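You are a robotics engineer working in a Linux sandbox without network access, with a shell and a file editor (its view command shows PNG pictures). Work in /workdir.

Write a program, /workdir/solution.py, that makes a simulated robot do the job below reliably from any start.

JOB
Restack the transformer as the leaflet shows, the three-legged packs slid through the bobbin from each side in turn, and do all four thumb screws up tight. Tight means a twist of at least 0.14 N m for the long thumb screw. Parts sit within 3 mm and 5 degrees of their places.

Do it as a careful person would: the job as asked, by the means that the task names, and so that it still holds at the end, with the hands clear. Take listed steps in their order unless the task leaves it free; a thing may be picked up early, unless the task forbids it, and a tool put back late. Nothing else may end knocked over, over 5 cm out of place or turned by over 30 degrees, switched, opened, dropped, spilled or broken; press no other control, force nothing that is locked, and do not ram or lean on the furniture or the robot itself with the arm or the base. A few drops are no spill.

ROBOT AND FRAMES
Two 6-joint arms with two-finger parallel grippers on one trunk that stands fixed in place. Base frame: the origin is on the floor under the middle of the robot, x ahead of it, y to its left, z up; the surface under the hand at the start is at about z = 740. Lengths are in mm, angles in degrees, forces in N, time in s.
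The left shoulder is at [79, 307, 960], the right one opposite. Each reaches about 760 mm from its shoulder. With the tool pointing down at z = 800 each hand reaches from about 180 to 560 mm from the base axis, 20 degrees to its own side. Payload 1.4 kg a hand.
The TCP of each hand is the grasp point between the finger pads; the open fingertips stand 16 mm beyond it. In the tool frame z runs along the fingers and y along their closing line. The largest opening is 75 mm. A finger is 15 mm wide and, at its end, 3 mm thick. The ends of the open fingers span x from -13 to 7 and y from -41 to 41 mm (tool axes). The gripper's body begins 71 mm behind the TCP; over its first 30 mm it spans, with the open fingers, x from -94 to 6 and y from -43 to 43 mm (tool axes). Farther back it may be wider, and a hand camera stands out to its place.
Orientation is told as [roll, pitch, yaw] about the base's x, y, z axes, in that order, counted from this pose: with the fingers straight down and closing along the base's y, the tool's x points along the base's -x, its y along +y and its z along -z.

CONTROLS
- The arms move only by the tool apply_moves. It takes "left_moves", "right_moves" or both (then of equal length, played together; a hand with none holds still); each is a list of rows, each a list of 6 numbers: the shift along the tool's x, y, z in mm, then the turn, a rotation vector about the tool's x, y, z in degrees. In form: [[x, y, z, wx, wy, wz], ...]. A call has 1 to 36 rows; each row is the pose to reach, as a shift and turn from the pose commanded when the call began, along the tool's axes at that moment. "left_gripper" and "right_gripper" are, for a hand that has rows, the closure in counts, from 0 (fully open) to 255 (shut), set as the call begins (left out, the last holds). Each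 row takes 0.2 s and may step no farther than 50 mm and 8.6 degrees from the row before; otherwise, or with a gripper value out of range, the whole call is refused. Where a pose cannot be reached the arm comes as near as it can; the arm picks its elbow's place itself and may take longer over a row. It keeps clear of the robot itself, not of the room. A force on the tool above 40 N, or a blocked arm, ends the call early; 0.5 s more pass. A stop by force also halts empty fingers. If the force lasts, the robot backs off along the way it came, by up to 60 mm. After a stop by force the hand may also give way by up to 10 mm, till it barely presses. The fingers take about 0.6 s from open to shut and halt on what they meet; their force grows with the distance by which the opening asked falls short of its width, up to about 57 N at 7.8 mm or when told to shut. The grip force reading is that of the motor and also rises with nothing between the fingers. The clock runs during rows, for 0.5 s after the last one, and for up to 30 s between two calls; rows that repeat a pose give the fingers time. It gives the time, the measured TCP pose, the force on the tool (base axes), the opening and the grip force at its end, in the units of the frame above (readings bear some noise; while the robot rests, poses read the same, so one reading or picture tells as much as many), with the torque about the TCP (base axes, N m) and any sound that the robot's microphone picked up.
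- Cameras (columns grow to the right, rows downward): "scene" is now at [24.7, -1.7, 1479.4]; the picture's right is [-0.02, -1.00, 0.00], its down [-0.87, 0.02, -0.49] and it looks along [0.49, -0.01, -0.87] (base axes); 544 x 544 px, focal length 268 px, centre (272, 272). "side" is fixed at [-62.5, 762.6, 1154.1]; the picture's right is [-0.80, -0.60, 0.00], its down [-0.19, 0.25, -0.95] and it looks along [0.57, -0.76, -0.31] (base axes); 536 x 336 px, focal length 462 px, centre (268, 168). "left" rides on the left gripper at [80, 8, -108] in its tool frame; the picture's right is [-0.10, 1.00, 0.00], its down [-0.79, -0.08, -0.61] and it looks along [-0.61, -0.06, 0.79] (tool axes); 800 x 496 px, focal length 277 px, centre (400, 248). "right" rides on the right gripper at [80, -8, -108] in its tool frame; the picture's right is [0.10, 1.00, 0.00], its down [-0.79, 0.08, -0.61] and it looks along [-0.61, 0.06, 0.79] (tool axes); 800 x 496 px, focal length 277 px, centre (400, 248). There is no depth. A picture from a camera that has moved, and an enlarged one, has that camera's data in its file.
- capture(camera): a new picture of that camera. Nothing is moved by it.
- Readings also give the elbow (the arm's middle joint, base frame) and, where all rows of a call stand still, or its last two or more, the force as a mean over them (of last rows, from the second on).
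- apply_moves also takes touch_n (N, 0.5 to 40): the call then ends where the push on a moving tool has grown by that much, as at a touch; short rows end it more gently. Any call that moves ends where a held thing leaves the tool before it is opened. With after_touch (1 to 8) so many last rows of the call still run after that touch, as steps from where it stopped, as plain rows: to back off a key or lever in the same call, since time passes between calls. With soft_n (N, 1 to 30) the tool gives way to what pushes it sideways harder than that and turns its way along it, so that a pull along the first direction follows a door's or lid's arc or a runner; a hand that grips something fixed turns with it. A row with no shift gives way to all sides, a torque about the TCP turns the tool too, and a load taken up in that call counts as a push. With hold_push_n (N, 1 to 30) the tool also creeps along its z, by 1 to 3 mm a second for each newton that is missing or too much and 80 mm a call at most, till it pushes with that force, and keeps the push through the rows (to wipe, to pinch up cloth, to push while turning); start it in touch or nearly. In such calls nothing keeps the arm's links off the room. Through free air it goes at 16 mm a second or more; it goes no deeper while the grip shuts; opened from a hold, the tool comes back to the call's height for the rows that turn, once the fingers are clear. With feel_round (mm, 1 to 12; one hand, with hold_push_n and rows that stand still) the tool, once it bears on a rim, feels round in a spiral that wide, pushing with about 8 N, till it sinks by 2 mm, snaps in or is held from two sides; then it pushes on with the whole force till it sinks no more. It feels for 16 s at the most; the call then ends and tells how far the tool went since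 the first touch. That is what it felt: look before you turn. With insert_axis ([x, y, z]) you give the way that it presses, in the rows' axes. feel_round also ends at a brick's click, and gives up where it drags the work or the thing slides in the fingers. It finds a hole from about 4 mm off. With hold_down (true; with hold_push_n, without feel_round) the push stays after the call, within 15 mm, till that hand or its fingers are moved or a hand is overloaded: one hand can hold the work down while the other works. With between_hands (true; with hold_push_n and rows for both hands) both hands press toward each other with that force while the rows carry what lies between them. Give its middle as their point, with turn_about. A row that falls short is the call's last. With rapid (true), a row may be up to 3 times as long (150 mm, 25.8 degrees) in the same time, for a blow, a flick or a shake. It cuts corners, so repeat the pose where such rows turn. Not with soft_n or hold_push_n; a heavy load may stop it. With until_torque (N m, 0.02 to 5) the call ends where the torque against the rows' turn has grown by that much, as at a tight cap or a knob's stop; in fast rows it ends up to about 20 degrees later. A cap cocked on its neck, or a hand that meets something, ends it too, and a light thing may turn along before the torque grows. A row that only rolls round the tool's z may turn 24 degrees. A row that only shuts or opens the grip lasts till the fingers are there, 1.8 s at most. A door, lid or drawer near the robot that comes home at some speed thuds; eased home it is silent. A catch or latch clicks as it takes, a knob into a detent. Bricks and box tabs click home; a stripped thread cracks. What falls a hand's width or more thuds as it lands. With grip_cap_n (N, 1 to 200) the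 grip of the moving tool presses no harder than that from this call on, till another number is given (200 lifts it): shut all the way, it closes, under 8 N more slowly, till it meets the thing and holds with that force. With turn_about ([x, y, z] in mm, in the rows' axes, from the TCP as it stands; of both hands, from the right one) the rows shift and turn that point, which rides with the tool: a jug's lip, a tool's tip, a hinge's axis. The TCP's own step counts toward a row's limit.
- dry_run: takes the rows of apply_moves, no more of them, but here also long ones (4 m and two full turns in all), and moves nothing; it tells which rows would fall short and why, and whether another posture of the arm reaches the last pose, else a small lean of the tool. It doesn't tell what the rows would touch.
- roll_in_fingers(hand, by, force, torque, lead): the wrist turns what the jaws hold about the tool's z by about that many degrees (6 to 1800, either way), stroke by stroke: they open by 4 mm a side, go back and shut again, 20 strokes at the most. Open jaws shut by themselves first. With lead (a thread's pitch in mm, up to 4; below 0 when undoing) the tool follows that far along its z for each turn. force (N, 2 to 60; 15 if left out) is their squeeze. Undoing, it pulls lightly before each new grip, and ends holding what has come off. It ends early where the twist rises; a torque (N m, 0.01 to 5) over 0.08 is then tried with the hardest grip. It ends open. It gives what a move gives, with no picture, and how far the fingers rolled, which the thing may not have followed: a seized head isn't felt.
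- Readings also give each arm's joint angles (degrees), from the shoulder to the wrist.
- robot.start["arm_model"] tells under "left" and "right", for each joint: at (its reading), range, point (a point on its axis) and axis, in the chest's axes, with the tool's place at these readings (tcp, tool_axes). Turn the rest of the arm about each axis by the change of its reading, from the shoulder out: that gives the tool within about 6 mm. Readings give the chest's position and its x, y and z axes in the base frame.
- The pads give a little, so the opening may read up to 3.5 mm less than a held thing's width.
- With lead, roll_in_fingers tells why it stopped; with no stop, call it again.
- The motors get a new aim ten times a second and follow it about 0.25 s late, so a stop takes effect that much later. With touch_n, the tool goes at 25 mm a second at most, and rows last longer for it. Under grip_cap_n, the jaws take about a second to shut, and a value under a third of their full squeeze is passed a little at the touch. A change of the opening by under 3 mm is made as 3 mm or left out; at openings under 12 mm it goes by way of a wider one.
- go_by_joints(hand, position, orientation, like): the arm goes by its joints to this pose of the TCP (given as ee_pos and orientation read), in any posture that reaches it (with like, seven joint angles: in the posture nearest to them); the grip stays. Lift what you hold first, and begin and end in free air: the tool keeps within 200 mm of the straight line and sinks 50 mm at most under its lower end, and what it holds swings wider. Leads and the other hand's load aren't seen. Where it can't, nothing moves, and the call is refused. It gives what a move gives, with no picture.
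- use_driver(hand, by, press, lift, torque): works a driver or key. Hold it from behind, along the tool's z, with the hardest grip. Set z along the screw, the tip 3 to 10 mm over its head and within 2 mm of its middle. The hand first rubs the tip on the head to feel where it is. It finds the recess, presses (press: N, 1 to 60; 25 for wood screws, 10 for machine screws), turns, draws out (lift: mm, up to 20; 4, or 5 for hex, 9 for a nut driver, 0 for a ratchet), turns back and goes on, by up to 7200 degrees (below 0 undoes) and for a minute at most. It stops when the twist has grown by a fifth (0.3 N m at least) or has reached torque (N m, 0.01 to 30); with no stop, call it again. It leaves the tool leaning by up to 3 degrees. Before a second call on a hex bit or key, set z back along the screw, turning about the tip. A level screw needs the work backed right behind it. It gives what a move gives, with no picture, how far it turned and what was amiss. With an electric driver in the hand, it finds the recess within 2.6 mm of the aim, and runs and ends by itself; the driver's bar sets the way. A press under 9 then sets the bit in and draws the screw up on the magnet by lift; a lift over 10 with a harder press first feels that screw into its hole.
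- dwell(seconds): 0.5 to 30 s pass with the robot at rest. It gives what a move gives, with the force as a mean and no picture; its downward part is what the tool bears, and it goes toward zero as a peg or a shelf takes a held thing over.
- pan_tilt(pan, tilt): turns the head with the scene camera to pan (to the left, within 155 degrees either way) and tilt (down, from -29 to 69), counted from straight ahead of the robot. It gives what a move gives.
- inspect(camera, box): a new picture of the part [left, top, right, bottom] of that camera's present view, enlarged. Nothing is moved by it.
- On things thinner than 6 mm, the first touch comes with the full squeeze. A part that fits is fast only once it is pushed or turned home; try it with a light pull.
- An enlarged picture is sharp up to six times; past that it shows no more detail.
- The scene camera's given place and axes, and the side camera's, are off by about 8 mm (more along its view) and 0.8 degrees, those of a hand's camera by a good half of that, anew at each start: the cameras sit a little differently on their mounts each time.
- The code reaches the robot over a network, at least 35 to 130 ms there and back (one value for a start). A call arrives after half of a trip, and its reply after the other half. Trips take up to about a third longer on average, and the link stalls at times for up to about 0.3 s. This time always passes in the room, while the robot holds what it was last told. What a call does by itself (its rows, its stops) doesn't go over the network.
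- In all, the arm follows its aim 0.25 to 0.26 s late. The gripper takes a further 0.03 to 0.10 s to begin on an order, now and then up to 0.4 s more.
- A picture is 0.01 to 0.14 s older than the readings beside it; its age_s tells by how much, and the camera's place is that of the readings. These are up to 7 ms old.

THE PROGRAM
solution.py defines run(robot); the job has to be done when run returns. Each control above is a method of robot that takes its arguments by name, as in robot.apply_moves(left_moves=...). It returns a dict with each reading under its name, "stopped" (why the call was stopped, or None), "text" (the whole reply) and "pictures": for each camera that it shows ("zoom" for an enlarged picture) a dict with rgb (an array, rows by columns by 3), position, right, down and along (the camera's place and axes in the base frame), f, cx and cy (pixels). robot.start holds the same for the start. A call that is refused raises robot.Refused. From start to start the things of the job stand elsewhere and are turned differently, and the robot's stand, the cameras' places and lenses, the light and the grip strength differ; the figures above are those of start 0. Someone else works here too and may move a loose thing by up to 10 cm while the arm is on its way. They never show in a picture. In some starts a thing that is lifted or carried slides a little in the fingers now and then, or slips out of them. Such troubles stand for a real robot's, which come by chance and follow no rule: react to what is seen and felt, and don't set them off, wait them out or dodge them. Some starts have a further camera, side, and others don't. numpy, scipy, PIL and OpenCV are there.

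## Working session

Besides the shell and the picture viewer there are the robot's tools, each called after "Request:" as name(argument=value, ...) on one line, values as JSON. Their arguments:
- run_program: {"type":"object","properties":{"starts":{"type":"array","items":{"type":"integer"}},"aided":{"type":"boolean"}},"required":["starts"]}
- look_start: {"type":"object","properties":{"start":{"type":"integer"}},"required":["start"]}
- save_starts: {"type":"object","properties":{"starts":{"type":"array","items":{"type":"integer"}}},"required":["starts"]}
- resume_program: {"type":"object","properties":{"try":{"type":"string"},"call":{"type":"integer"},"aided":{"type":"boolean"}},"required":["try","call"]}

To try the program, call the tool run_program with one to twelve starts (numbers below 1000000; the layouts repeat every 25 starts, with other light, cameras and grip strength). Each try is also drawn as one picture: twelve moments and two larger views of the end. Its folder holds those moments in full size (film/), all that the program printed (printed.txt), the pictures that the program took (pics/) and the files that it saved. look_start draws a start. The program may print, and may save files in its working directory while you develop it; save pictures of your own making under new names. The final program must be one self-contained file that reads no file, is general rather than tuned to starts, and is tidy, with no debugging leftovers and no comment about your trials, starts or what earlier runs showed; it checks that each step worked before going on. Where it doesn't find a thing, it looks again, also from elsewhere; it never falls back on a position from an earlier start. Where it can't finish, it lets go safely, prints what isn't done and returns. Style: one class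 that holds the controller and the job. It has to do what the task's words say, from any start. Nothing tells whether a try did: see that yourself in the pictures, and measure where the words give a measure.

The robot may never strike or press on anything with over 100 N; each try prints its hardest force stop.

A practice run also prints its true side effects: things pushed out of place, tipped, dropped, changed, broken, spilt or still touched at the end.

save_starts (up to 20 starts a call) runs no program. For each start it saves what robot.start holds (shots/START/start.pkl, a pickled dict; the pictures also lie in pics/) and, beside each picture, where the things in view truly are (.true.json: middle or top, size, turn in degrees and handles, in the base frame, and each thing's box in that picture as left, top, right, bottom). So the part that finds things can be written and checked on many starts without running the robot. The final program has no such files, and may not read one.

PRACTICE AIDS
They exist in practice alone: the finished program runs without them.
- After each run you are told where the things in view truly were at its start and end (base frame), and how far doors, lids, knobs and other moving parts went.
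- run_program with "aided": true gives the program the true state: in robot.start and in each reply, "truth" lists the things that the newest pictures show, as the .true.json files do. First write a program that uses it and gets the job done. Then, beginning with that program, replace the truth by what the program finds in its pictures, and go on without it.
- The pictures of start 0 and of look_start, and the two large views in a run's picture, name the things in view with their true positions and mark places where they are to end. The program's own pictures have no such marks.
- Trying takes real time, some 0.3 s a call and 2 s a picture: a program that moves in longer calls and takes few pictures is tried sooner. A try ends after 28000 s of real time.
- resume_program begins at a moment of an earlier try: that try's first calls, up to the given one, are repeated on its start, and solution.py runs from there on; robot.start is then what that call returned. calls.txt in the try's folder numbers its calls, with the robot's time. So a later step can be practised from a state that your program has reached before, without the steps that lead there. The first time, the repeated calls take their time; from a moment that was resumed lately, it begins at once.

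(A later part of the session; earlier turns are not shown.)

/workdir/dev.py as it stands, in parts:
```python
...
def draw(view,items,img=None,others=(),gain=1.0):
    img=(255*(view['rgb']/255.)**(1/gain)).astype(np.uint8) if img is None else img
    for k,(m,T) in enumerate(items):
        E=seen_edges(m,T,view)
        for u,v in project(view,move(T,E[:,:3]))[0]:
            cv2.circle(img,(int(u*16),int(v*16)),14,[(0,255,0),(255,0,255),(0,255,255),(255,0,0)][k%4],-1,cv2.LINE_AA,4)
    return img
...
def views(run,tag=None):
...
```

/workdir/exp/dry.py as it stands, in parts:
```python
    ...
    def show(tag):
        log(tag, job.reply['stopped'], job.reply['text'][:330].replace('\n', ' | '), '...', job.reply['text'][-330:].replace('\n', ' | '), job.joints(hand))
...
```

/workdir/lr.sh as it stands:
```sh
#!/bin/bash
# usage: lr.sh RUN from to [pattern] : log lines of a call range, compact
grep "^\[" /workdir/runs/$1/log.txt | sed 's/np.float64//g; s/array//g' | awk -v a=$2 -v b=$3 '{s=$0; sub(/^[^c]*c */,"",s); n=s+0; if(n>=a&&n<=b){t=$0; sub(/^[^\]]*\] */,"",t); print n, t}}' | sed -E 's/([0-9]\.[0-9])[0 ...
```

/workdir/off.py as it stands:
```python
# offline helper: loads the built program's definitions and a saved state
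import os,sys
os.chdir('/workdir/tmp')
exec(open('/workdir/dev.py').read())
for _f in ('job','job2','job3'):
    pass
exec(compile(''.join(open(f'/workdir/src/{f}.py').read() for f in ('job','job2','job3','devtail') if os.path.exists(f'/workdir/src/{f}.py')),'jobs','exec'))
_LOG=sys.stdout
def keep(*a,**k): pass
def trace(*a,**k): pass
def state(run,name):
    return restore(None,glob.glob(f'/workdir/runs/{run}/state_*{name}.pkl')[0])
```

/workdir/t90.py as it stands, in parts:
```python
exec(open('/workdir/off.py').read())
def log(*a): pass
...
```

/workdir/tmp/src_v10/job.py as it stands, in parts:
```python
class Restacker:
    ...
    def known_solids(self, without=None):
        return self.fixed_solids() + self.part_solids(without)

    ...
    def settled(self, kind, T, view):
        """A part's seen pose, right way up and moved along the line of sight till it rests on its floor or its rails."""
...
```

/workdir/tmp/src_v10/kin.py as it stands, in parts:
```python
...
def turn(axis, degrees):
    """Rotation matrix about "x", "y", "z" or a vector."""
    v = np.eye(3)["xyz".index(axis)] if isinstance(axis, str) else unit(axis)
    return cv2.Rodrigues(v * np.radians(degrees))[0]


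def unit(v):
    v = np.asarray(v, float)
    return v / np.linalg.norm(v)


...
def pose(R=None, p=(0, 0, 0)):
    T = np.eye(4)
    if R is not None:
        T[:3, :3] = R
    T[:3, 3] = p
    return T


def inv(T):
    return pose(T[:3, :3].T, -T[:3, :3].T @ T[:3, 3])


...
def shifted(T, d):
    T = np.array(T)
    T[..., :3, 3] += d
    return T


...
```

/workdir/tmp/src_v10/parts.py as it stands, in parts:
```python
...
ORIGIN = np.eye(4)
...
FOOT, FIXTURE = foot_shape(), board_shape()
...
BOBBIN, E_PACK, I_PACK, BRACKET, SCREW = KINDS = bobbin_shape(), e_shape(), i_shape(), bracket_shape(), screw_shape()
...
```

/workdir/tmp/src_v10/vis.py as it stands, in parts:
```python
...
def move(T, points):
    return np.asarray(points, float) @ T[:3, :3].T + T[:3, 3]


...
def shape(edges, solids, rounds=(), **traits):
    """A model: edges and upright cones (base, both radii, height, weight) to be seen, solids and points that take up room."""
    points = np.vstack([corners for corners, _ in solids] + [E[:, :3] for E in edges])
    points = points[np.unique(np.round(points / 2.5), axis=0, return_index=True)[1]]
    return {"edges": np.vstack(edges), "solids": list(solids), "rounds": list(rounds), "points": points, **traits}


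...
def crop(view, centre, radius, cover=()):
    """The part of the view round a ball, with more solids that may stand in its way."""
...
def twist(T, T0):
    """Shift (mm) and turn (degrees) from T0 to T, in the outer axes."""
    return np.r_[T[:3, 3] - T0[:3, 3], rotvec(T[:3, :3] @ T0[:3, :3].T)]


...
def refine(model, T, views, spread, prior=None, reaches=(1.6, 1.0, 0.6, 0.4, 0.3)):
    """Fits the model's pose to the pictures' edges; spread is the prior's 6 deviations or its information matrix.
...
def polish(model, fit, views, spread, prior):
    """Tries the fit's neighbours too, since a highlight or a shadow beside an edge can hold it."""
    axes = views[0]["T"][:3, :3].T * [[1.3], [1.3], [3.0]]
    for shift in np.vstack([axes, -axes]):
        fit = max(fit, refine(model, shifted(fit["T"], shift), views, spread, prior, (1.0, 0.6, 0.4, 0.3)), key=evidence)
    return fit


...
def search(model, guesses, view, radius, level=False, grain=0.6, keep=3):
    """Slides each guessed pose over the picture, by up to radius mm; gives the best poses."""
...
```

View /workdir/tmp/b.png

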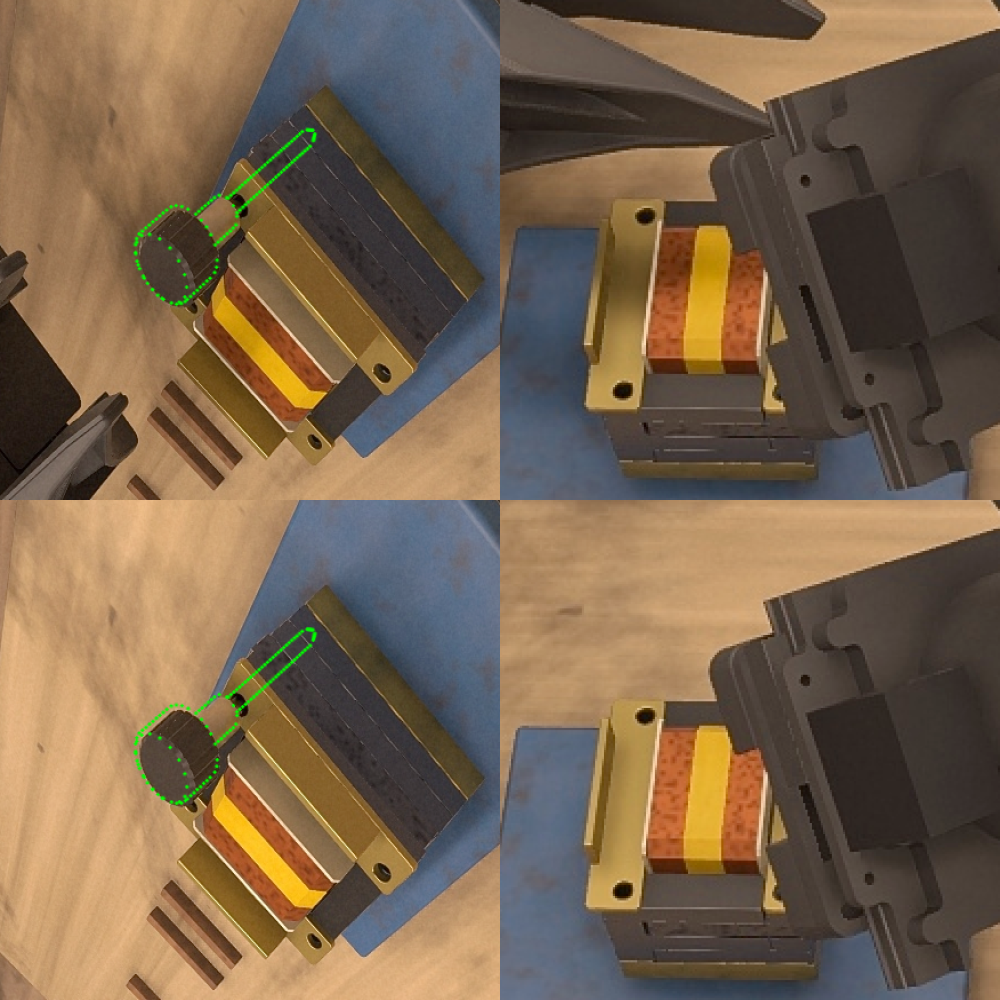

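View /workdir/tmp/a.png

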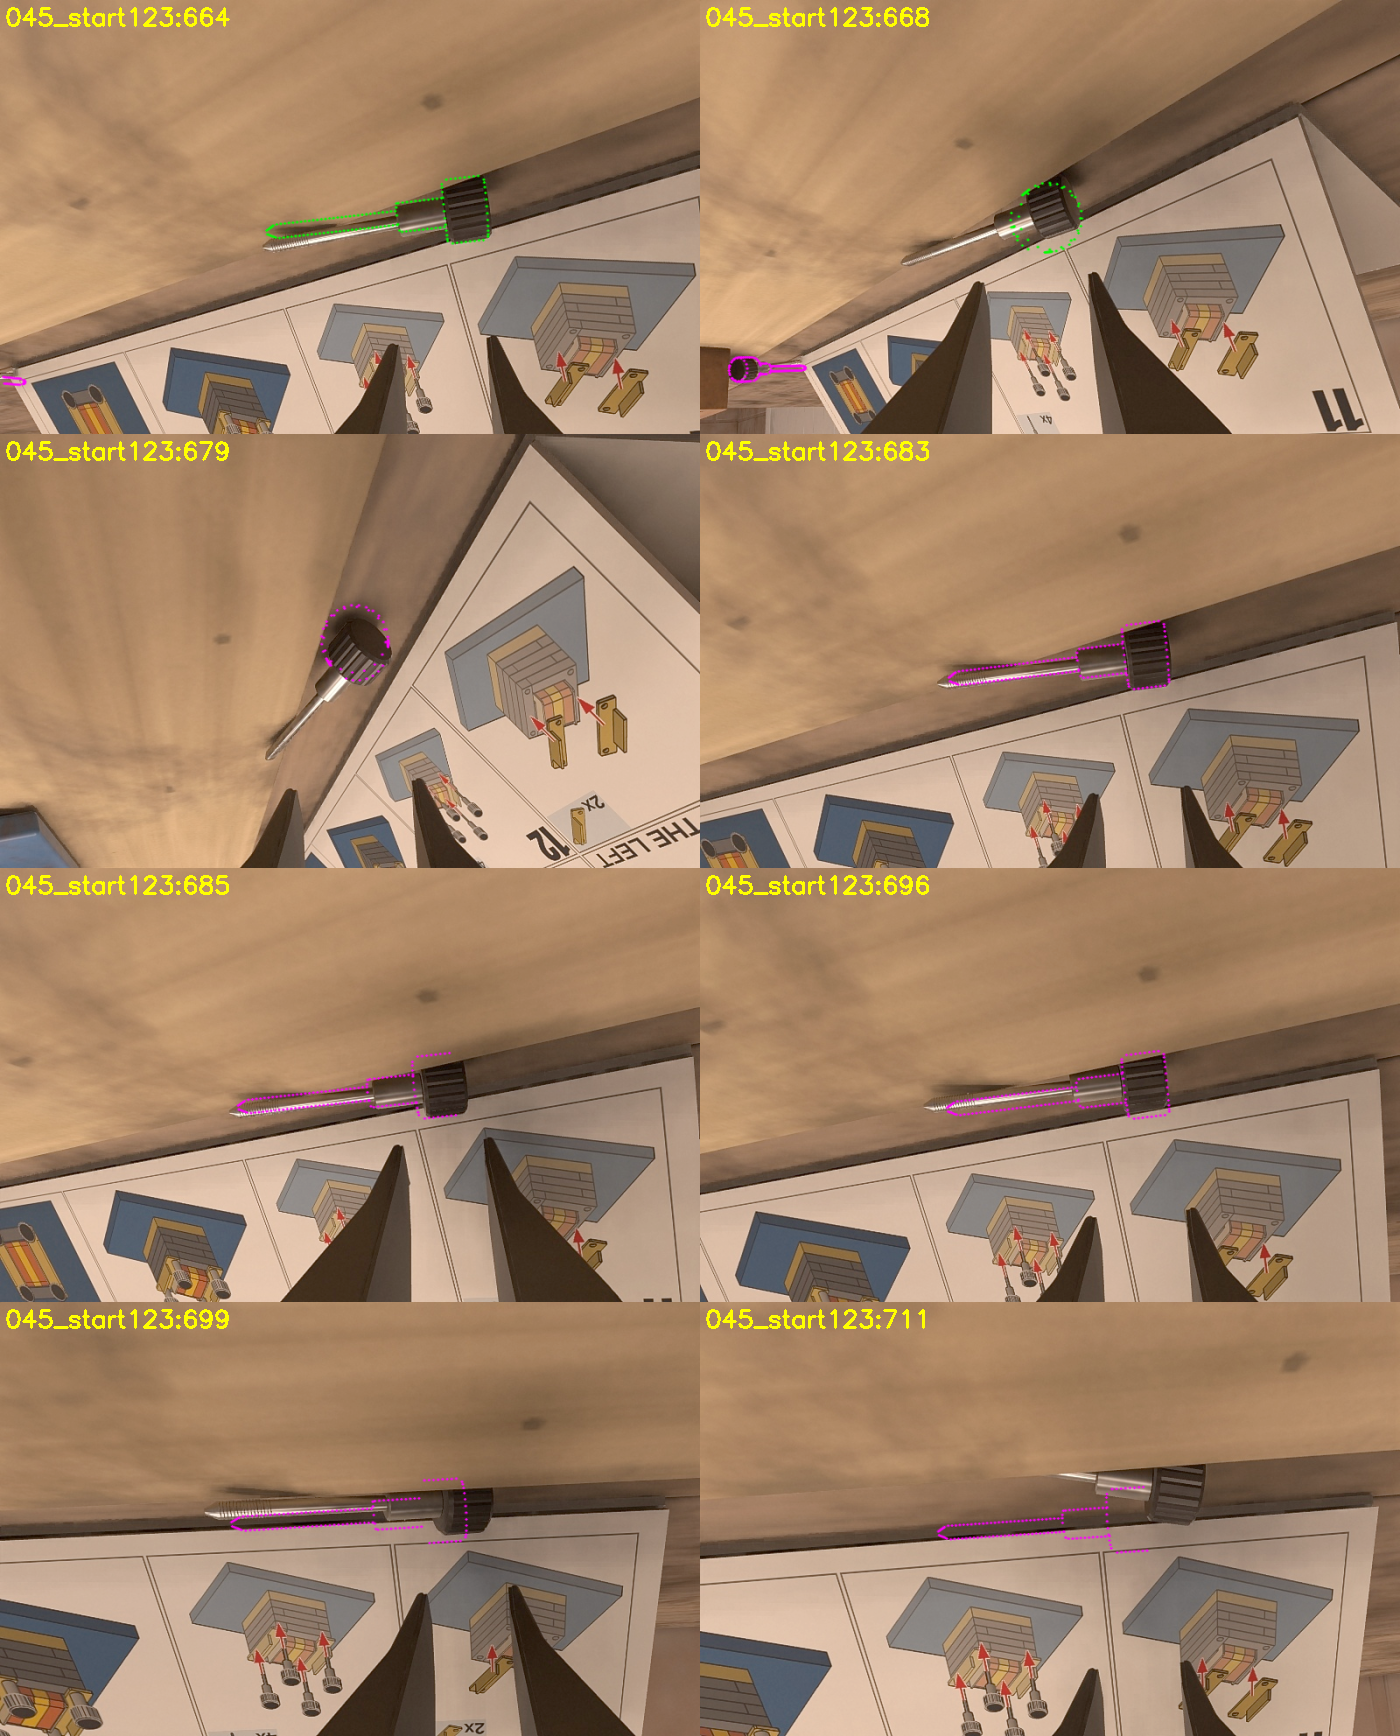

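```bash
cd /workdir && W=150 ./lr.sh 045_start123 660 765 'ASIDE|STEP|board|refit thumb|gripped' | cut -c1-100| head -70; grep -n "def trusted" -A6 src/vis.py; grep -n "def evidence" -A5 src/vis.py;  grep -n "def refine" -A48 src/vis.py
```

```text
660 ASIDE thumb screw left 7.1 [162.7 133.7 -25. -50.9 82.3 48.4] [-10. 70. 52. 18. 101. 10.] [-39. 
664 board 0.6 151 [3.2 7.7 -2.1 0.0 -0.0 -0.0]
664 refit thumb screw 0.6 127 [-0.8 1.1 -0.1 -0.8 0.3 6.3]
668 board 0.5 183 [-1.6 -0.5 -0.2 -0.0 -0.0 -0.0]
668 refit thumb screw 0.5 54 [3.5 -4.5 0.0 -1.0 -1.2 2.4]
673 gripped 0.0 42.7
676 refit thumb screw 0.5 123 [-0.4 -7.7 0.4 0.6 0.9 -8.4]
676 ASIDE thumb screw left 6.2 [150.1 151.9 -12.9 -69.5 43.5 97.9] [-5. 72. 46. 35. 121. 60.] [-42. 
679 board 0.5 144 [0.4 3.2 -0.9 -0.0 0.0 0.1]
679 refit thumb screw 0.6 56 [1.7 -1.6 0.1 1.8 0.6 -1.9]
680 ASIDE thumb screw left 6.9 [161.6 129.1 -25. -56.0 79.9 53.3] [-11. 74. 44. 24. 96. 5.] [-38. 32
683 board 0.6 159 [0.7 2.7 1.2 0.0 -0.0 -0.1]
683 refit thumb screw 0.5 126 [0.6 0.2 -0.1 -1.3 0.5 -2.9 ]
685 board 0.5 139 [-0.4 -0.2 -0.3 0.0 0. -0.0]
685 refit thumb screw 0.6 139 [5.8 0.5 0.0 -1.6 0.6 -1.7]
690 gripped 0.0 43.4
693 ASIDE thumb screw left 8.2 [162.1 129.6 -25. -61.5 77.2 58.5] [-12. 68. 55. 18. 91. -1.] [-48. 4
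696 board 0.4 172 [-0.4 2.9 0.3 -0.0 -0.0 -0.0]
696 refit thumb screw 0.6 127 [9.7 -2.4 0.9 -2.3 0.3 2.7]
699 board 0.4 160 [-1.1 0.1 -2.5 0.0 -0. -0.0]
699 refit thumb screw 0.5 126 [0.1 0.2 0.5 0.0 -0.0 -2.5]
701 gripped 0.0 44.0
704 ASIDE thumb screw left 4.3 [154.2 130.4 -12.2 -83.5 30.5 116.2] [-8. 72. 46. 29. 110. 25.] [-41.
707 board 0.6 129 [2.7 -0.4 2.8 -0.0 0. 0.0]
707 refit thumb screw 0.3 56 [-10.4 7.9 -0.4 -0.4 0.3 -0.5]
708 ASIDE thumb screw left 8.5 [175.7 117.1 -25. -71.0 63.1 76.2] [-16. 76. 42. 19. 71. -15.] [-35. 
711 board 0.4 158 [3.7 -1.9 -2.5 0.0 0.3 -0.0]
711 refit thumb screw 0.4 125 [-2.8 1.0 -0.0 -0.3 0.0 0.7]
714 board 0.4 170 [-0.8 0.1 -1.5 -0.0 0. 0.0]
714 refit thumb screw 0.6 127 [-7.5 1.6 0.7 0.1 -0.1 -0.9 ]
719 gripped 0.0 43.6
722 STEP thumb screw left 5.9 [152.6 125.7 -9.7 77.7 36.5 -111.3] [-14. 74. 39. 46. 98. 105.] [-21. 
725 board 0.3 178 [0.7 2.2 0.9 -0.0 -0.1 0.0]
725 refit thumb screw 0.3 120 [0.4 18.8 -0.0 0. 0.1 -6.2]
727 ASIDE thumb screw left 6.5 [157.1 141.8 -25. -58.9 77.3 57.0] [-12. 69. 52. 20. 92. 2.] [-40. 31
730 board 0.5 118 [1.8 9.4 -1.8 0.0 0.0 -0.0]
730 refit thumb screw 0.5 126 [18.4 -4.4 0.2 -3.1 0.6 5.9]
733 board 0.4 163 [-1.3 0.3 -2.2 0.0 -0.0 -0.0]
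733 refit thumb screw 0.6 127 [-2.8 4.5 1.3 1.2 -0.1 1.7]
736 gripped 0.0 43.4
739 ASIDE thumb screw left 9.8 [182.3 127.4 -25. -70.6 67.6 71.3] [-15. 72. 50. 14. 76. -12.] [-50. 
742 board 0.4 156 [0.2 4.0 -0.3 0.0 0.0 -0.0]
742 refit thumb screw 0.5 126 [-0.1 4.8 -0.1 -1.8 0. -4.2]
744 board 0.3 148 [-0.9 -0.0 -2.1 0.0 0. -0.0]
744 refit thumb screw 0.6 127 [-10.9 -0.8 0.2 0.4 0.0 1.4 ]
747 gripped 0.0 44.0
750 ASIDE thumb screw left 5.1 [151.5 136.9 -10.8 -79.8 26.1 123.3] [-12. 70. 48. 31. 96. 32.] [-41.
753 board 0.5 106 [2.4 -1.8 1.2 -0.1 -0.0 0.2]
753 refit thumb screw 0.4 78 [-10.5 4.9 -0.0 -0.0 -0.0 2.6]
754 ASIDE thumb screw left 6.7 [157.7 128.7 -25. -57.1 68.3 64.4] [-14. 67. 59. 12. 84. -1.] [-50. 4
757 board 0.6 86 [-0.8 -0.1 1.1 0.0 -0.0 -0.0]
757 refit thumb screw 0.4 127 [8.7 -2.7 0.6 0.9 -0.0 0.9]
759 board 0.2 150 [-0.3 0.3 -0.7 0.0 0.0 -0.0]
759 refit thumb screw 0.5 127 [-8.4 2.4 -0.5 -1.6 -0.2 0.6]
762 gripped 0.0 43.6
765 ASIDE thumb screw right 16.1 [137.6 -182.3 -13. -95.7 34.8 110.1] [15. 71. 48. 22. 107. 18.] [42
291:def trusted(fit):
292-    """Whether a fit of the work is more than chance; the more samples it has, the smaller a share of them need match."""
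293-    return fit["match"] > 0.25 + 0.17 * min(1.0, np.sqrt(200 / max(fit["count"], 1)))
294-
295-
296-def polish(model, fit, views, spread, prior):
297-    """Tries the fit's neighbours too, since a highlight or a shadow beside an edge can hold it."""
286:def evidence(fit):
287-    """How many more of a fit's samples lie on edges than would by chance."""
288-    return (fit["match"] - 0.25) * fit["count"]
289-
290-
291-def trusted(fit):
249:def refine(model, T, views, spread, prior=None, reaches=(1.6, 1.0, 0.6, 0.4, 0.3)):
250-    """Fits the model's pose to the pictures' edges; spread is the prior's 6 deviations or its information matrix.
251-    The faces may all seem a little farther out or in, so that a small part's size says less about its distance."""
252-    prior = T if prior is None else prior
253-    spread = np.asarray(spread, float)
254-    known = np.diag(np.r_[np.zeros(6), model.get("swell", 1e-3) ** -2])
255-    known[:6, :6] = spread if spread.ndim == 2 else np.diag(1 / spread ** 2)
256-    info, match, count = known, 0.0, 0
257-    for step, reach in enumerate(reaches):
258-        if step in (0, 2):
259-            visible = [seen_edges(model, T, view) for view in views]
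260-        rows = []
261-        for view, E in zip(views, visible):
262-            if not len(E):
263-                continue
264-            P, uv, normal, depth = edge_geometry(view, T, E)
265-            scale = view["f"] / depth
266-            span = max(reach * np.median(scale), 1.5)
267-            offset, firm = edge_offsets(view, uv, normal, span)
268-            lateral = np.c_[normal, -((uv - view["c"]) * normal).sum(1) / view["f"]] @ view["T"][:3, :3].T
269-            swell = np.clip((lateral @ T[:3, :3] * (E[:, 6:9] + E[:, 9:12])).sum(1), -1, 1)
270-            J = np.c_[lateral, np.radians(np.cross(P - T[:3, 3], lateral)), swell]
271-            rows.append(np.c_[J, offset / scale, firm, E[:, 12], np.maximum(0.4 * reach, 0.6 / scale)])
272-        if not rows:
273-            break
274-        rows = np.vstack(rows)
275-        J, (miss, firm, weight, soft), d = rows[:, :7], rows[:, 7:].T, np.zeros(7)
276-        for _ in range(4):
277-            near = 1 / (1 + ((miss - J @ d) / soft) ** 2) ** 2
278-            w = near * firm * weight / (2.5 * soft) ** 2
279-            info = known + J.T @ (J * w[:, None])
280-            d = np.linalg.solve(info, J.T @ (w * miss) - known[:, :6] @ twist(T, prior))
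281-        T = twisted(T, d[:6])
282-        match, count = float((np.sqrt(near) * firm * weight).sum() / weight.sum()), len(rows)
283-    return {"T": T, "match": match, "count": count, "info": info[:6, :6]}
284-
285-
286-def evidence(fit):
287-    """How many more of a fit's samples lie on edges than would by chance."""
288-    return (fit["match"] - 0.25) * fit["count"]
289-
290-
291-def trusted(fit):
292-    """Whether a fit of the work is more than chance; the more samples it has, the smaller a share of them need match."""
293-    return fit["match"] > 0.25 + 0.17 * min(1.0, np.sqrt(200 / max(fit["count"], 1)))
294-
295-
296-def polish(model, fit, views, spread, prior):
297-    """Tries the fit's neighbours too, since a highlight or a shadow beside an edge can hold it."""
```

```bash
cd /workdir && export OMP_NUM_THREADS=1 OPENBLAS_NUM_THREADS=1; cat > t91.py <<'EOF'
exec(open('/workdir/off.py').read())
def log(*a): pass
run='045_start123'; job=state(run,'p17'); ims=[]; done=set()
for v in views(run):
    if v['call'] in (664,668,683,685,696,699,714,733) and v['tag']=='look' and v['call'] not in done:
        done.add(v['call'])
        job.things=[dict(t,kind=KINDS[t['kind']]) for t in v['things']]
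        th=[t for t in job.things if not t['placed'] and t['T'][1,3]>50][0]
        part=crop(v,th['T'][:3,3],87,job.known_solids(th))
        free=dict(part)
        gs=[shifted(pose(turn('z',90+a)@turn('y',90+b),th['T'][:3,3]),d*unit(v['T'][:3,3]-th['T'][:3,3])) for a in (-20,-15,-10,-5,0,5) for b in (-7,0,7) for d in (0,10,20)]
        fits=[refine(SCREW,T,[part],(8,8,8,6,6,8)) for T in search(SCREW,gs,part,15,keep=10)]
        f=max(fits,key=evidence); f=polish(SCREW,f,[part],(8,8,8,6,6,8),f['T'])
        print(v['call'],'eye',v['T'][:3,3].round(),'prior',th['T'][:3,3].round(),'free',f['T'][:3,3].round(1),move(f['T'],(0,0,-60)).round(1),round(f['match'],2),f['count'],'settled',job.settled(SCREW,f['T'],v)[:3,3].round(), 'sd',np.sqrt(np.diag(np.linalg.inv(f['info'])))[:3].round(1))
        im=draw(v,[(FIXTURE,job.board),(SCREW,f['T'])],gain=1.4); im=cv2.resize(im,(700,int(700*im.shape[0]/im.shape[1])),interpolation=cv2.INTER_AREA); cv2.putText(im,str(v['call']),(5,25),0,0.8,(255,255,0),2); ims.append(im)
show(ims,2)
print(twist(job.board,ORIGIN),twist(job.leaflet,ORIGIN))
EOF
python3 t91.py
```

```text
664 eye [ 31. 201.  55.] prior [163. 134. -25.] free [161.4 133.8 -25.1] [150.3  74.9 -26.4] 0.43 152 settled [161. 134. -25.] sd [1.1 0.6 0.7]
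668 eye [ 56. 241.  46.] prior [145. 149. -11.] free [147.8 151.6 -17.5] [132.2  93.7 -15.8] 0.34 145 settled [141. 158. -13.] sd [1.2 1.1 0.7]
683 eye [ 37. 181.  59.] prior [162. 129. -25.] free [154.9 131.1 -20.6] [148.   71.8 -26. ] 0.44 147 settled [161. 128. -25.] sd [1.1 0.4 0.7]
685 eye [ 37. 182.  35.] prior [162. 129. -25.] free [154.8 131.7 -22. ] [158.   72.1 -27.9] 0.47 149 settled [161. 129. -25.] sd [1.4 0.5 0.6]
696 eye [ 20. 170.  61.] prior [162. 130. -25.] free [160.2 128.2 -26.6] [163.2  68.6 -33.4] 0.43 148 settled [158. 129. -25.] sd [1.6 0.4 0.9]
699 eye [ 30. 133.  28.] prior [174. 127. -25.] free [154.6 130.2 -19.3] [159.3  70.4 -20.3] 0.4 126 settled [169. 130. -25.] sd [1.8 0.4 0.7]
714 eye [ 41. 143.  29.] prior [175. 117. -25.] free [179.6 124.1 -29.3] [177.4  64.2 -28.1] 0.47 127 settled [169. 126. -25.] sd [1.9 0.5 0.8]
733 eye [ 43. 162.  30.] prior [176. 137. -25.] free [172.5 142.  -23.4] [169.4  82.1 -22. ] 0.5 127 settled [176. 141. -25.] sd [1.3 0.4 0.6]
[0. 0. 0. 0. 0. 0.] [188.   4. -34.   0.   0.   0.]
```

View /workdir/tmp/a.png

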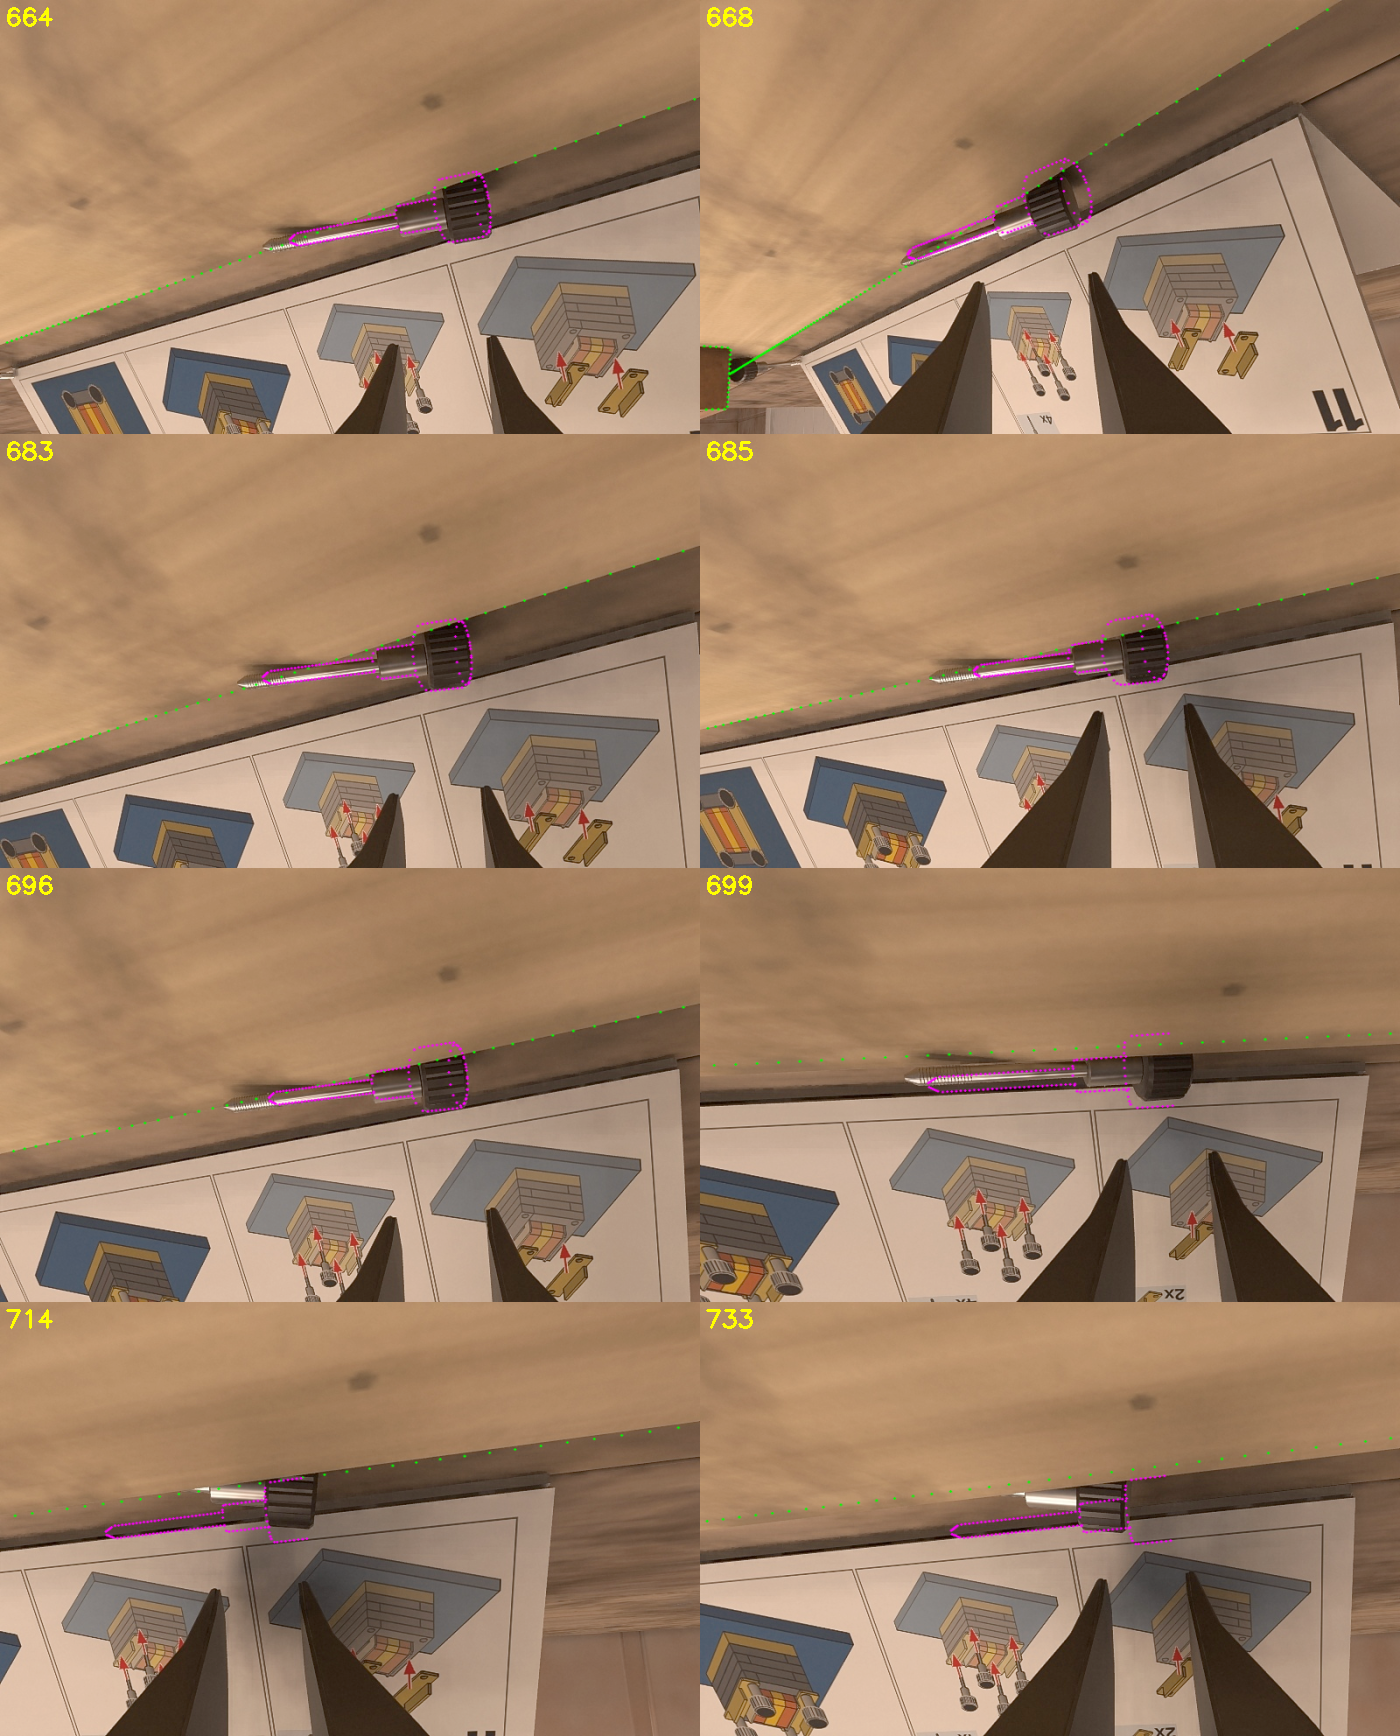

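```bash
cd /workdir && W=140 ./lr.sh 045_start115 600 1620 'STEP|ASIDE|TROUBLE|gripped|CHECK|found thumb' | cut -c1-125 | head -70; echo; W=140 ./lr.sh 045_start118 545 660 'STEP|ASIDE|TROUBLE|gripped|CHECK|found|options 3|refit thumb|anew' | head -50; echo;  W=140 ./lr.sh 045_start113 560 610 'STEP|ASIDE|TROUBLE|grip|CHECK' | head -30
```

```text
600 CHECKPOINT p14
611 CHECKPOINT p15
629 STEP thumb screw right 4.0 [-124.6 -293.3 -13. -0.4 80.2 0.4] [-3. 27. 132. 37. 91. -4.] [27. 17. 146. -47. 60. -14.]
632 found thumb screw 0.6 [-181.8 -226.7 -25. -109.2 48.0 91.0] 0 -1 1
637 gripped 16.3 59.3
665 CHECKPOINT p16
665 ASIDE thumb screw right 4.9 [190.8 -200.0 -25. -44.6 74.2 50.3] [6. 53. 77. 34. 69. -54.] [43. 64. 54. 43. 71. -44.]
674 gripped 16.1 58.7
683 STEP thumb screw left 2.2 [79.6 113.7 -12. -32.3 76.8 11.8] [-20. 64. 57. 69. 101. -50.] [-28. 24. 137. -41. 133. 20.]
691 gripped 16.3 58.8
722 CHECKPOINT p17
722 ASIDE thumb screw right 8.2 [-148.9 -204.3 -13. -97.6 34.4 110.1] [2. 26. 138. 35. 76. 39.] [36. 61. 70. 32. 68. 98.]
731 gripped 16.3 59.0
734 TROUBLE the right arm was stopped: stopped in row 13 (right hand): the held thing left the tool; the commanded pose is no
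744 found thumb screw 0.5 [-29.6 -171.9 -13. 88.2 44.8 -99.5] 0 -1 1
744 ASIDE thumb screw left 6.9 [-29.6 -171.9 -13. 88.2 44.8 -99.5] [-64. 67. 49. 48. 92. 60.] [-26. 47. 86. 47. 80. -87.]
755 gripped 18.9 58.6
764 STEP thumb screw left 2.4 [87.3 118.5 -10.1 -58.9 58.4 24.4 ] [-17. 54. 78. 53. 104. -77.] [-26. 39. 97. 54. 158. 99.]
775 gripped 16.3 58.9
993 TROUBLE a screw doesn't go into its hole [] 
1012 STEP thumb screw left 3.2 [98.6 115.6 -13. -40.2 75.9 45.4] [-16. 59. 69. 58. 104. -73.] [-26. 40. 95. 57. 159. 101.]
1023 gripped 16.3 59.0
1029 TROUBLE the screw doesn't show in the fingers [] 
1046 found thumb screw 0.6 [85.7 120.5 -13. -32.1 78.5 36.2] 1 -1 1
1046 STEP thumb screw left 3.2 [85.7 120.5 -13. -32.1 78.5 36.2] [-17. 60. 66. 62. 103. -62.] [-26. 40. 95. 57. 159. 101.]
1057 gripped 16.1 58.3
1275 TROUBLE a screw doesn't go into its hole [] 
1293 STEP thumb screw left 3.2 [100.0 116.6 -13. -37.9 76.7 42.8] [-17. 60. 66. 60. 103. -69.] [-26. 40. 95. 57. 159. 101.]
1304 gripped 16.1 59.0
1393 TROUBLE a bracket doesn't show in its place [] 
1555 TROUBLE the foot doesn't show in the left hand's picture [] 

545 gripped 16.4 58.1
578 CHECKPOINT p18
578 options 3 []
579 TROUBLE no hand can take a thumb screw [] 
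589 found thumb screw 0.6 [158.7 -40.2 -25. -61.7 76.9 58.8] 1 -1 1
589 options 3 []
591 refit thumb screw 0.6 143 [-0.5 0.4 0.1 -0.8 0.1 2.9]
591 anew 0.6 [-0.7 -0.2 0.4 10.1 -1.7 8.2]
592 TROUBLE no hand can take a thumb screw [] 
602 found thumb screw 0.6 [158.7 -40.3 -25. -61.7 76.8 58.9] 1 -1 1
602 options 3 []
604 refit thumb screw 0.6 136 [-0.7 -1.5 -0.4 1.4 -0.2 3.7]
604 anew 0.6 [2.0 -0.5 1.1 13.1 -2.2 7. ]
605 TROUBLE no hand can take a thumb screw [] 
615 found thumb screw 0.6 [158.8 -39.0 -25. -60.7 66.2 68.5 ] 1 -1 1
615 options 3 [13.0]
615 ASIDE thumb screw left 10.0 [158.8 -39.0 -25. -60.7 66.2 68.5 ] [-26. 68. 53. 27. 62. -27.] [-43. 28. 124. 0. 94. 32.]
618 refit thumb screw 0.5 134 [3.1 0.5 -0.0 1.7 -0.1 1.2]
618 anew 0.5 [1.5 0.0 0.9 4.1 -0.8 5.0]
620 refit thumb screw 0.5 126 [8.9 0.2 -0.4 1.4 -0.1 3.9]
624 gripped 0.0 45.1
627 found thumb screw 0.6 [165.8 -40.6 -25. -58.7 67.4 66.3] 2 -1 1
627 options 3 [16.0, 14.8, 14.8]
627 ASIDE thumb screw left 9.8 [165.8 -40.6 -25. -58.7 67.4 66.3] [-17. 66. 61. 27. 93. -93.] [-41. 47. 88. 52. 86. 20.]
630 refit thumb screw 0.6 131 [-4.6 1.0 -0.6 0.6 -0.1 1.7 ]
631 options 3 [19.5]
631 ASIDE thumb screw left 12.5 [160.7 -39.8 -25. -59.7 66.8 67.3] [-26. 69. 52. 27. 63. -26.] [-43. 28. 124. 0. 94. 32.]
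634 refit thumb screw 0.6 136 [0.5 -0.0 0.1 0.4 -0.0 -0.5]
634 anew 0.5 [-0.0 -0.2 0.6 0.7 -0.1 -0.2 ]
636 refit thumb screw 0.4 137 [1.7 0.1 -0.3 -1.1 0.1 2.4]
640 gripped 10.9 58.0
649 STEP thumb screw left 1.7 [-109.4 -90.1 -11.6 21.0 78.0 24.9] [-36. 53. 78. 57. 93. -33.] [-17. 24. 149. -64. 117. 10.]
652 refit thumb screw 0.8 135 [-4.1 7.2 -0.8 0.0 0.6 -3.2]
654 refit thumb screw 0.9 141 [0.2 -0.0 -0.4 -0.0 -0.6 0.0]
656 gripped 16.4 58.5

567 CHECKPOINT p18
574 ASIDE thumb screw right 14.8 [136.5 -217.5 -13. -95.7 14.4 134.8] [15. 74. 45. 22. 100. 13.] [40. 38. 126. -36. 87. -6.]
583 gripped 2.5 49.9
585 grip 0.5 45 [-1.1 -0.2 1.4 -0.2 -1.1 -0.1]
585 TROUBLE there is no place to lay a thumb screw down [] 
588 grip 0.6 52 [0.6 -0.1 -0.2 0.1 1.4 0.2]
590 grip 0.5 53 [-0.0 0.0 0.0 -0.0 0.0 -0.0]
599 STEP thumb screw left 2.1 [-138. -9.5 -13. 92.2 40.6 -104.0] [-50. 42. 101. 38. 76. 85.] [-24. 27. 134. -50. 110. 10.]
607 gripped 16.2 50.0
609 grip 0.6 116 [2.0 0.0 -3.6 0.0 -2.5 -0.0]
```

```bash
cd /workdir && W=140 ./lr.sh 045_start115 775 860 'screw| at |lower|centred|grip|post|placed' | cut -c1-115 | awk 'NR<50'; sed -n 245,258p src/job3.py; grep -n "def crop" -A22 src/vis.py; grep -n "def seen_edges" -A32 src/vis.py; grep -n "def strain" -A8 src/kin.py
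```

```text
775 gripped 16.3 58.9
777 grip 0.6 116 [-2.4 -0.2 -0.7 -0.1 -1. 0.3]
778 post right [8. -142. 225.] [40. -8. 128. 34. 68. -97.]
781 screw 0.4 189 [-14.3 23.6 62.0] [-0.2 -0.6 ] centre [-14.6 23.8 95.0] []
781 grip [0.7 1.0 -3.7 0.1 -0.5 -0.2]
781 placed bracket 0.4 238 [-0.5 -1.0 1.1 ]
781 at [13.4 2.5 23.5 -0.2 -0.6 0.4] [14.0 2.3 23.5] []
781 at [13.4 2.5 23.5 -0.2 -0.6 0.4] [14.0 2.3 23.5] []
787 screw 0.5 194 [-27.3 21.8 45.8] [0.4 -0.1] centre [-27.4 21.6 78.8] []
787 grip [-0.6 -0.8 1.5 0.0 0.4 -0.1 ]
787 placed bracket 0.4 192 [-0.4 -1.1 1.1]
787 at [0.7 0.1 7.3 0.4 -0.1 0.4 ] [0.9 0.6 7.3] []
787 at [0.7 0.1 7.3 0.4 -0.1 0.4 ] [0.9 0.6 7.3] []
793 screw 0.5 191 [-25.8 22.3 38.4] [0.0 0.0] centre [-25.7 22.3 71.4] []
793 grip [0.2 -0. 0. 0.0 0.0 -0.1 ]
793 placed bracket 0.4 188 [-0.4 -1.0 1.2]
793 at [2.5 1.0 -0.0 0.0 0.0 0.0] [2.5 1.0 0.0] []
793 at [2.5 1.0 -0.0 0.0 0.0 0.0] [2.5 1.0 0.0] []
799 screw 0.5 186 [-24.3 21.7 39.2] [-0.0 -0.0] centre [-24.3 21.8 72.2] []
799 grip [-0.1 -0.2 0.0 0.0 -0.0 -0.2 ]
799 placed bracket 0.4 192 [-0.4 -1.0 1.2]
799 at [3.9 0.5 0.7 -0.0 -0.0 0.5] [4. 0.4 0.7] []
799 at [3.9 0.5 0.7 -0.0 -0.0 0.5] [4. 0.4 0.7] []
805 screw 0.5 187 [-24.8 26.7 39.8] [4.2 0.0] centre [-24.7 24.2 72.7] []
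805 grip [-0.7 0.2 -0.5 0.4 4.3 -1.1]
805 placed bracket 0.4 195 [-0.5 -1.0 1.1]
805 at [3.6 0.9 1.1 4.2 0.0 0.3] [3.5 5.4 1.3] []
805 at [3.6 0.9 1.1 4.2 0.0 0.3] [3.5 5.4 1.3] []
811 screw 0.5 203 [-27.0 17.6 44.7] [-4.7 -0.4] centre [-27.3 20.3 77.6 ] []
811 grip [0.8 -0.2 0.5 -0.6 -4.2 1.5]
811 placed bracket 0.4 191 [-0.5 -1.0 1.2]
811 at [0.8 1.3 6.0 -4.7 -0.4 0.1 ] [1.4 3.5 6.2] []
811 at [0.8 1.3 6.0 -4.7 -0.4 0.1 ] [1.4 3.5 6.2] []
817 screw 0.5 184 [-23.2 22.0 38.6] [-0.1 0.4 ] centre [-23.0 22.1 71.6] []
817 grip [0.3 0.3 -0.4 0.2 -0.2 -0.5]
817 placed bracket 0.4 195 [-0.6 -1.0 1.1]
817 at [5.5 0.9 0.1 -0.1 0.4 0.5] [5.2 0.8 0.1] []
817 at [5.5 0.9 0.1 -0.1 0.4 0.5] [5.2 0.8 0.1] []
823 screw 0.5 188 [-25.4 22.6 40.7] [0.3 -0.4] centre [-25.6 22.5 73.7] []
823 grip [-0.3 0.2 0.1 -0.3 0.2 0.8]
823 placed bracket 0.4 191 [-0.5 -1.0 1.1]
823 at [2.4 1.0 2.2 0.3 -0.4 -0.0] [2.9 1.3 2.2] []
823 at [2.4 1.0 2.2 0.3 -0.4 -0.0] [2.9 1.3 2.2] []
829 screw 0.5 184 [-26.3 22.0 38.1] [-0.0 0.8] centre [-25.8 22.0 71.1] []
829 grip [0.2 -0.2 0.2 0.3 -0.2 -0.9]
829 placed bracket 0.4 189 [-0.4 -1.0 1.0]
829 at [2.8 0.7 -0.3 -0.0 0.8 0.2] [2.2 0.7 0.3] []
829 at [2.8 0.7 -0.3 -0.0 0.8 0.2] [2.2 0.7 0.3] []
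835 screw 0.5 186 [-24.0 22.0 38.7] [-0.1 -0.5] centre [-24.4 22.1 71.7] []
        self.sight_work(hand, 8)
        for earlier, yaw in zip(np.r_[end, yaws], yaws):
            self.circle(course, above, earlier, yaw)
            self.sight_head(hand, thing)
            course["fixes"].append(twist(self.fix[hand], ORIGIN))
        self.approach(hand, top_grip(np.r_[course["axis"], thing["T"][2, 3]], start, pitch), (0, 0, 8), 1.5, tries=3)
        return course

    def course_joints(self, course, height, yaw):
        """The joints for a grip on the head at that height and heading; the hand's correction becomes the one seen there."""
        if course["fixes"]:
            yaws = course["yaws"][:len(course["fixes"])]
            self.fix[course["hand"]] = twisted(ORIGIN, np.array([np.interp(yaw, yaws, column) for column in np.transpose(course["fixes"])]))
        return self.joints_for(course["hand"], top_grip(np.r_[course["axis"], height + course["lift"]], yaw, course["pitch"]))
171:def crop(view, centre, radius, cover=()):
172-    """The part of the view round a ball, with more solids that may stand in its way."""
173-    uv, depth = project(view, centre)
174-    half, size = radius * view["f"] / max(depth, 40), view["rgb"].shape[1::-1]
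175-    low = np.clip(uv - half, 0, np.subtract(size, 16)).astype(int)
176-    high = np.clip(uv + half, low + 16, size).astype(int)
177-    part = dict(view, rgb=view["rgb"][low[1]:high[1], low[0]:high[0]], c=view["c"] - low, cache={})
178-    part["cover"] = in_line(view["cover"] + list(cover), view["T"][:3, 3], centre, radius)
179-    return part
180-
181-
182-def project(view, points):
183-    P = move(inv(view["T"]), points)
184-    return view["c"] + view["f"] * P[..., :2] / np.maximum(P[..., 2:], 1e-3), P[..., 2]
185-
186-
187-def ray_of(view, uv):
188-    uv = np.asarray(uv, float)
189-    return np.concatenate([(uv - view["c"]) / view["f"], np.ones_like(uv[..., :1])], -1) @ view["T"][:3, :3].T
190-
191-
192-def on_level(view, uv, z):
193-    ray, eye = ray_of(view, uv), view["T"][:3, 3]
129:def seen_edges(model, T, view):
130-    """The model's edge samples that the view should show, in the model's frame."""
131-    eye = move(inv(T), view["T"][:3, 3])
132-    E = [model["edges"]]
133-    for base, r0, r1, height, weight in model["rounds"]:
134-        sight = eye - base
135-        tangent = (r0 + (r1 - r0) * sight[2] / height) / max(np.hypot(sight[0], sight[1]), 1)
136-        for sign in (1, -1) if abs(tangent) < 0.95 else ():
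137-            out = turn("z", bearing(sight) + sign * np.degrees(np.arccos(tangent)))[:, 0]
138-            E.append(line(base + r0 * out, base + r1 * out + [0, 0, height], unit(sight), out, weight, min(1.2, height / 6)))
139-    E = np.vstack(E)
140-    ray = eye - E[:, :3]
141-    ray /= np.linalg.norm(ray, axis=1)[:, None]
142-    facing = np.c_[(ray * E[:, 6:9]).sum(1), (ray * E[:, 9:12]).sum(1)]
143-    E = E[(facing.max(1) > 0.08) & ((E[:, 12] > 0) | (facing.min(1) < 0))]
144-    E[:, 12] = np.abs(E[:, 12])
145-    uv, depth = project(view, move(T, E[:, :3]))
146-    h, w = view["rgb"].shape[:2]
147-    E = E[(depth > 20) & (uv[:, 0] > 3) & (uv[:, 0] < w - 4) & (uv[:, 1] > 3) & (uv[:, 1] < h - 4)]
148-    E = E[~hidden(E[:, :3], eye, model["solids"])]
149-    return E[~hidden(move(T, E[:, :3]), view["T"][:3, 3], view["cover"])]
150-
151-
152-# ---------------------------------------------------------------- pictures
153-def camera_pose(picture):
154-    U, _, V = np.linalg.svd(np.array([picture["right"], picture["down"], picture["along"]], float).T)
155-    return pose(U @ V, picture["position"])
156-
157-
158-def make_view(picture, T, cover=()):
159-    """A picture with its camera's pose and the solids that stand in its way."""
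160-    rgb = np.ascontiguousarray(picture["rgb"][:, :, :3])
161-    return {"rgb": rgb, "f": picture["f"], "c": np.array([picture["cx"], picture["cy"]]) - 0.5, "T": T, "cover": list(cover),
109:def strain(q):
110-    return 4 * np.exp(-reserve(q) / 8)
111-
112-
113-def read_pose(reply, hand):
114-    R = Rot.from_euler("xyz", reply[hand + "_orientation"], degrees=True).as_matrix() @ DOWN
115-    return pose(R, reply[hand + "_ee_pos"])
116-
117-
```

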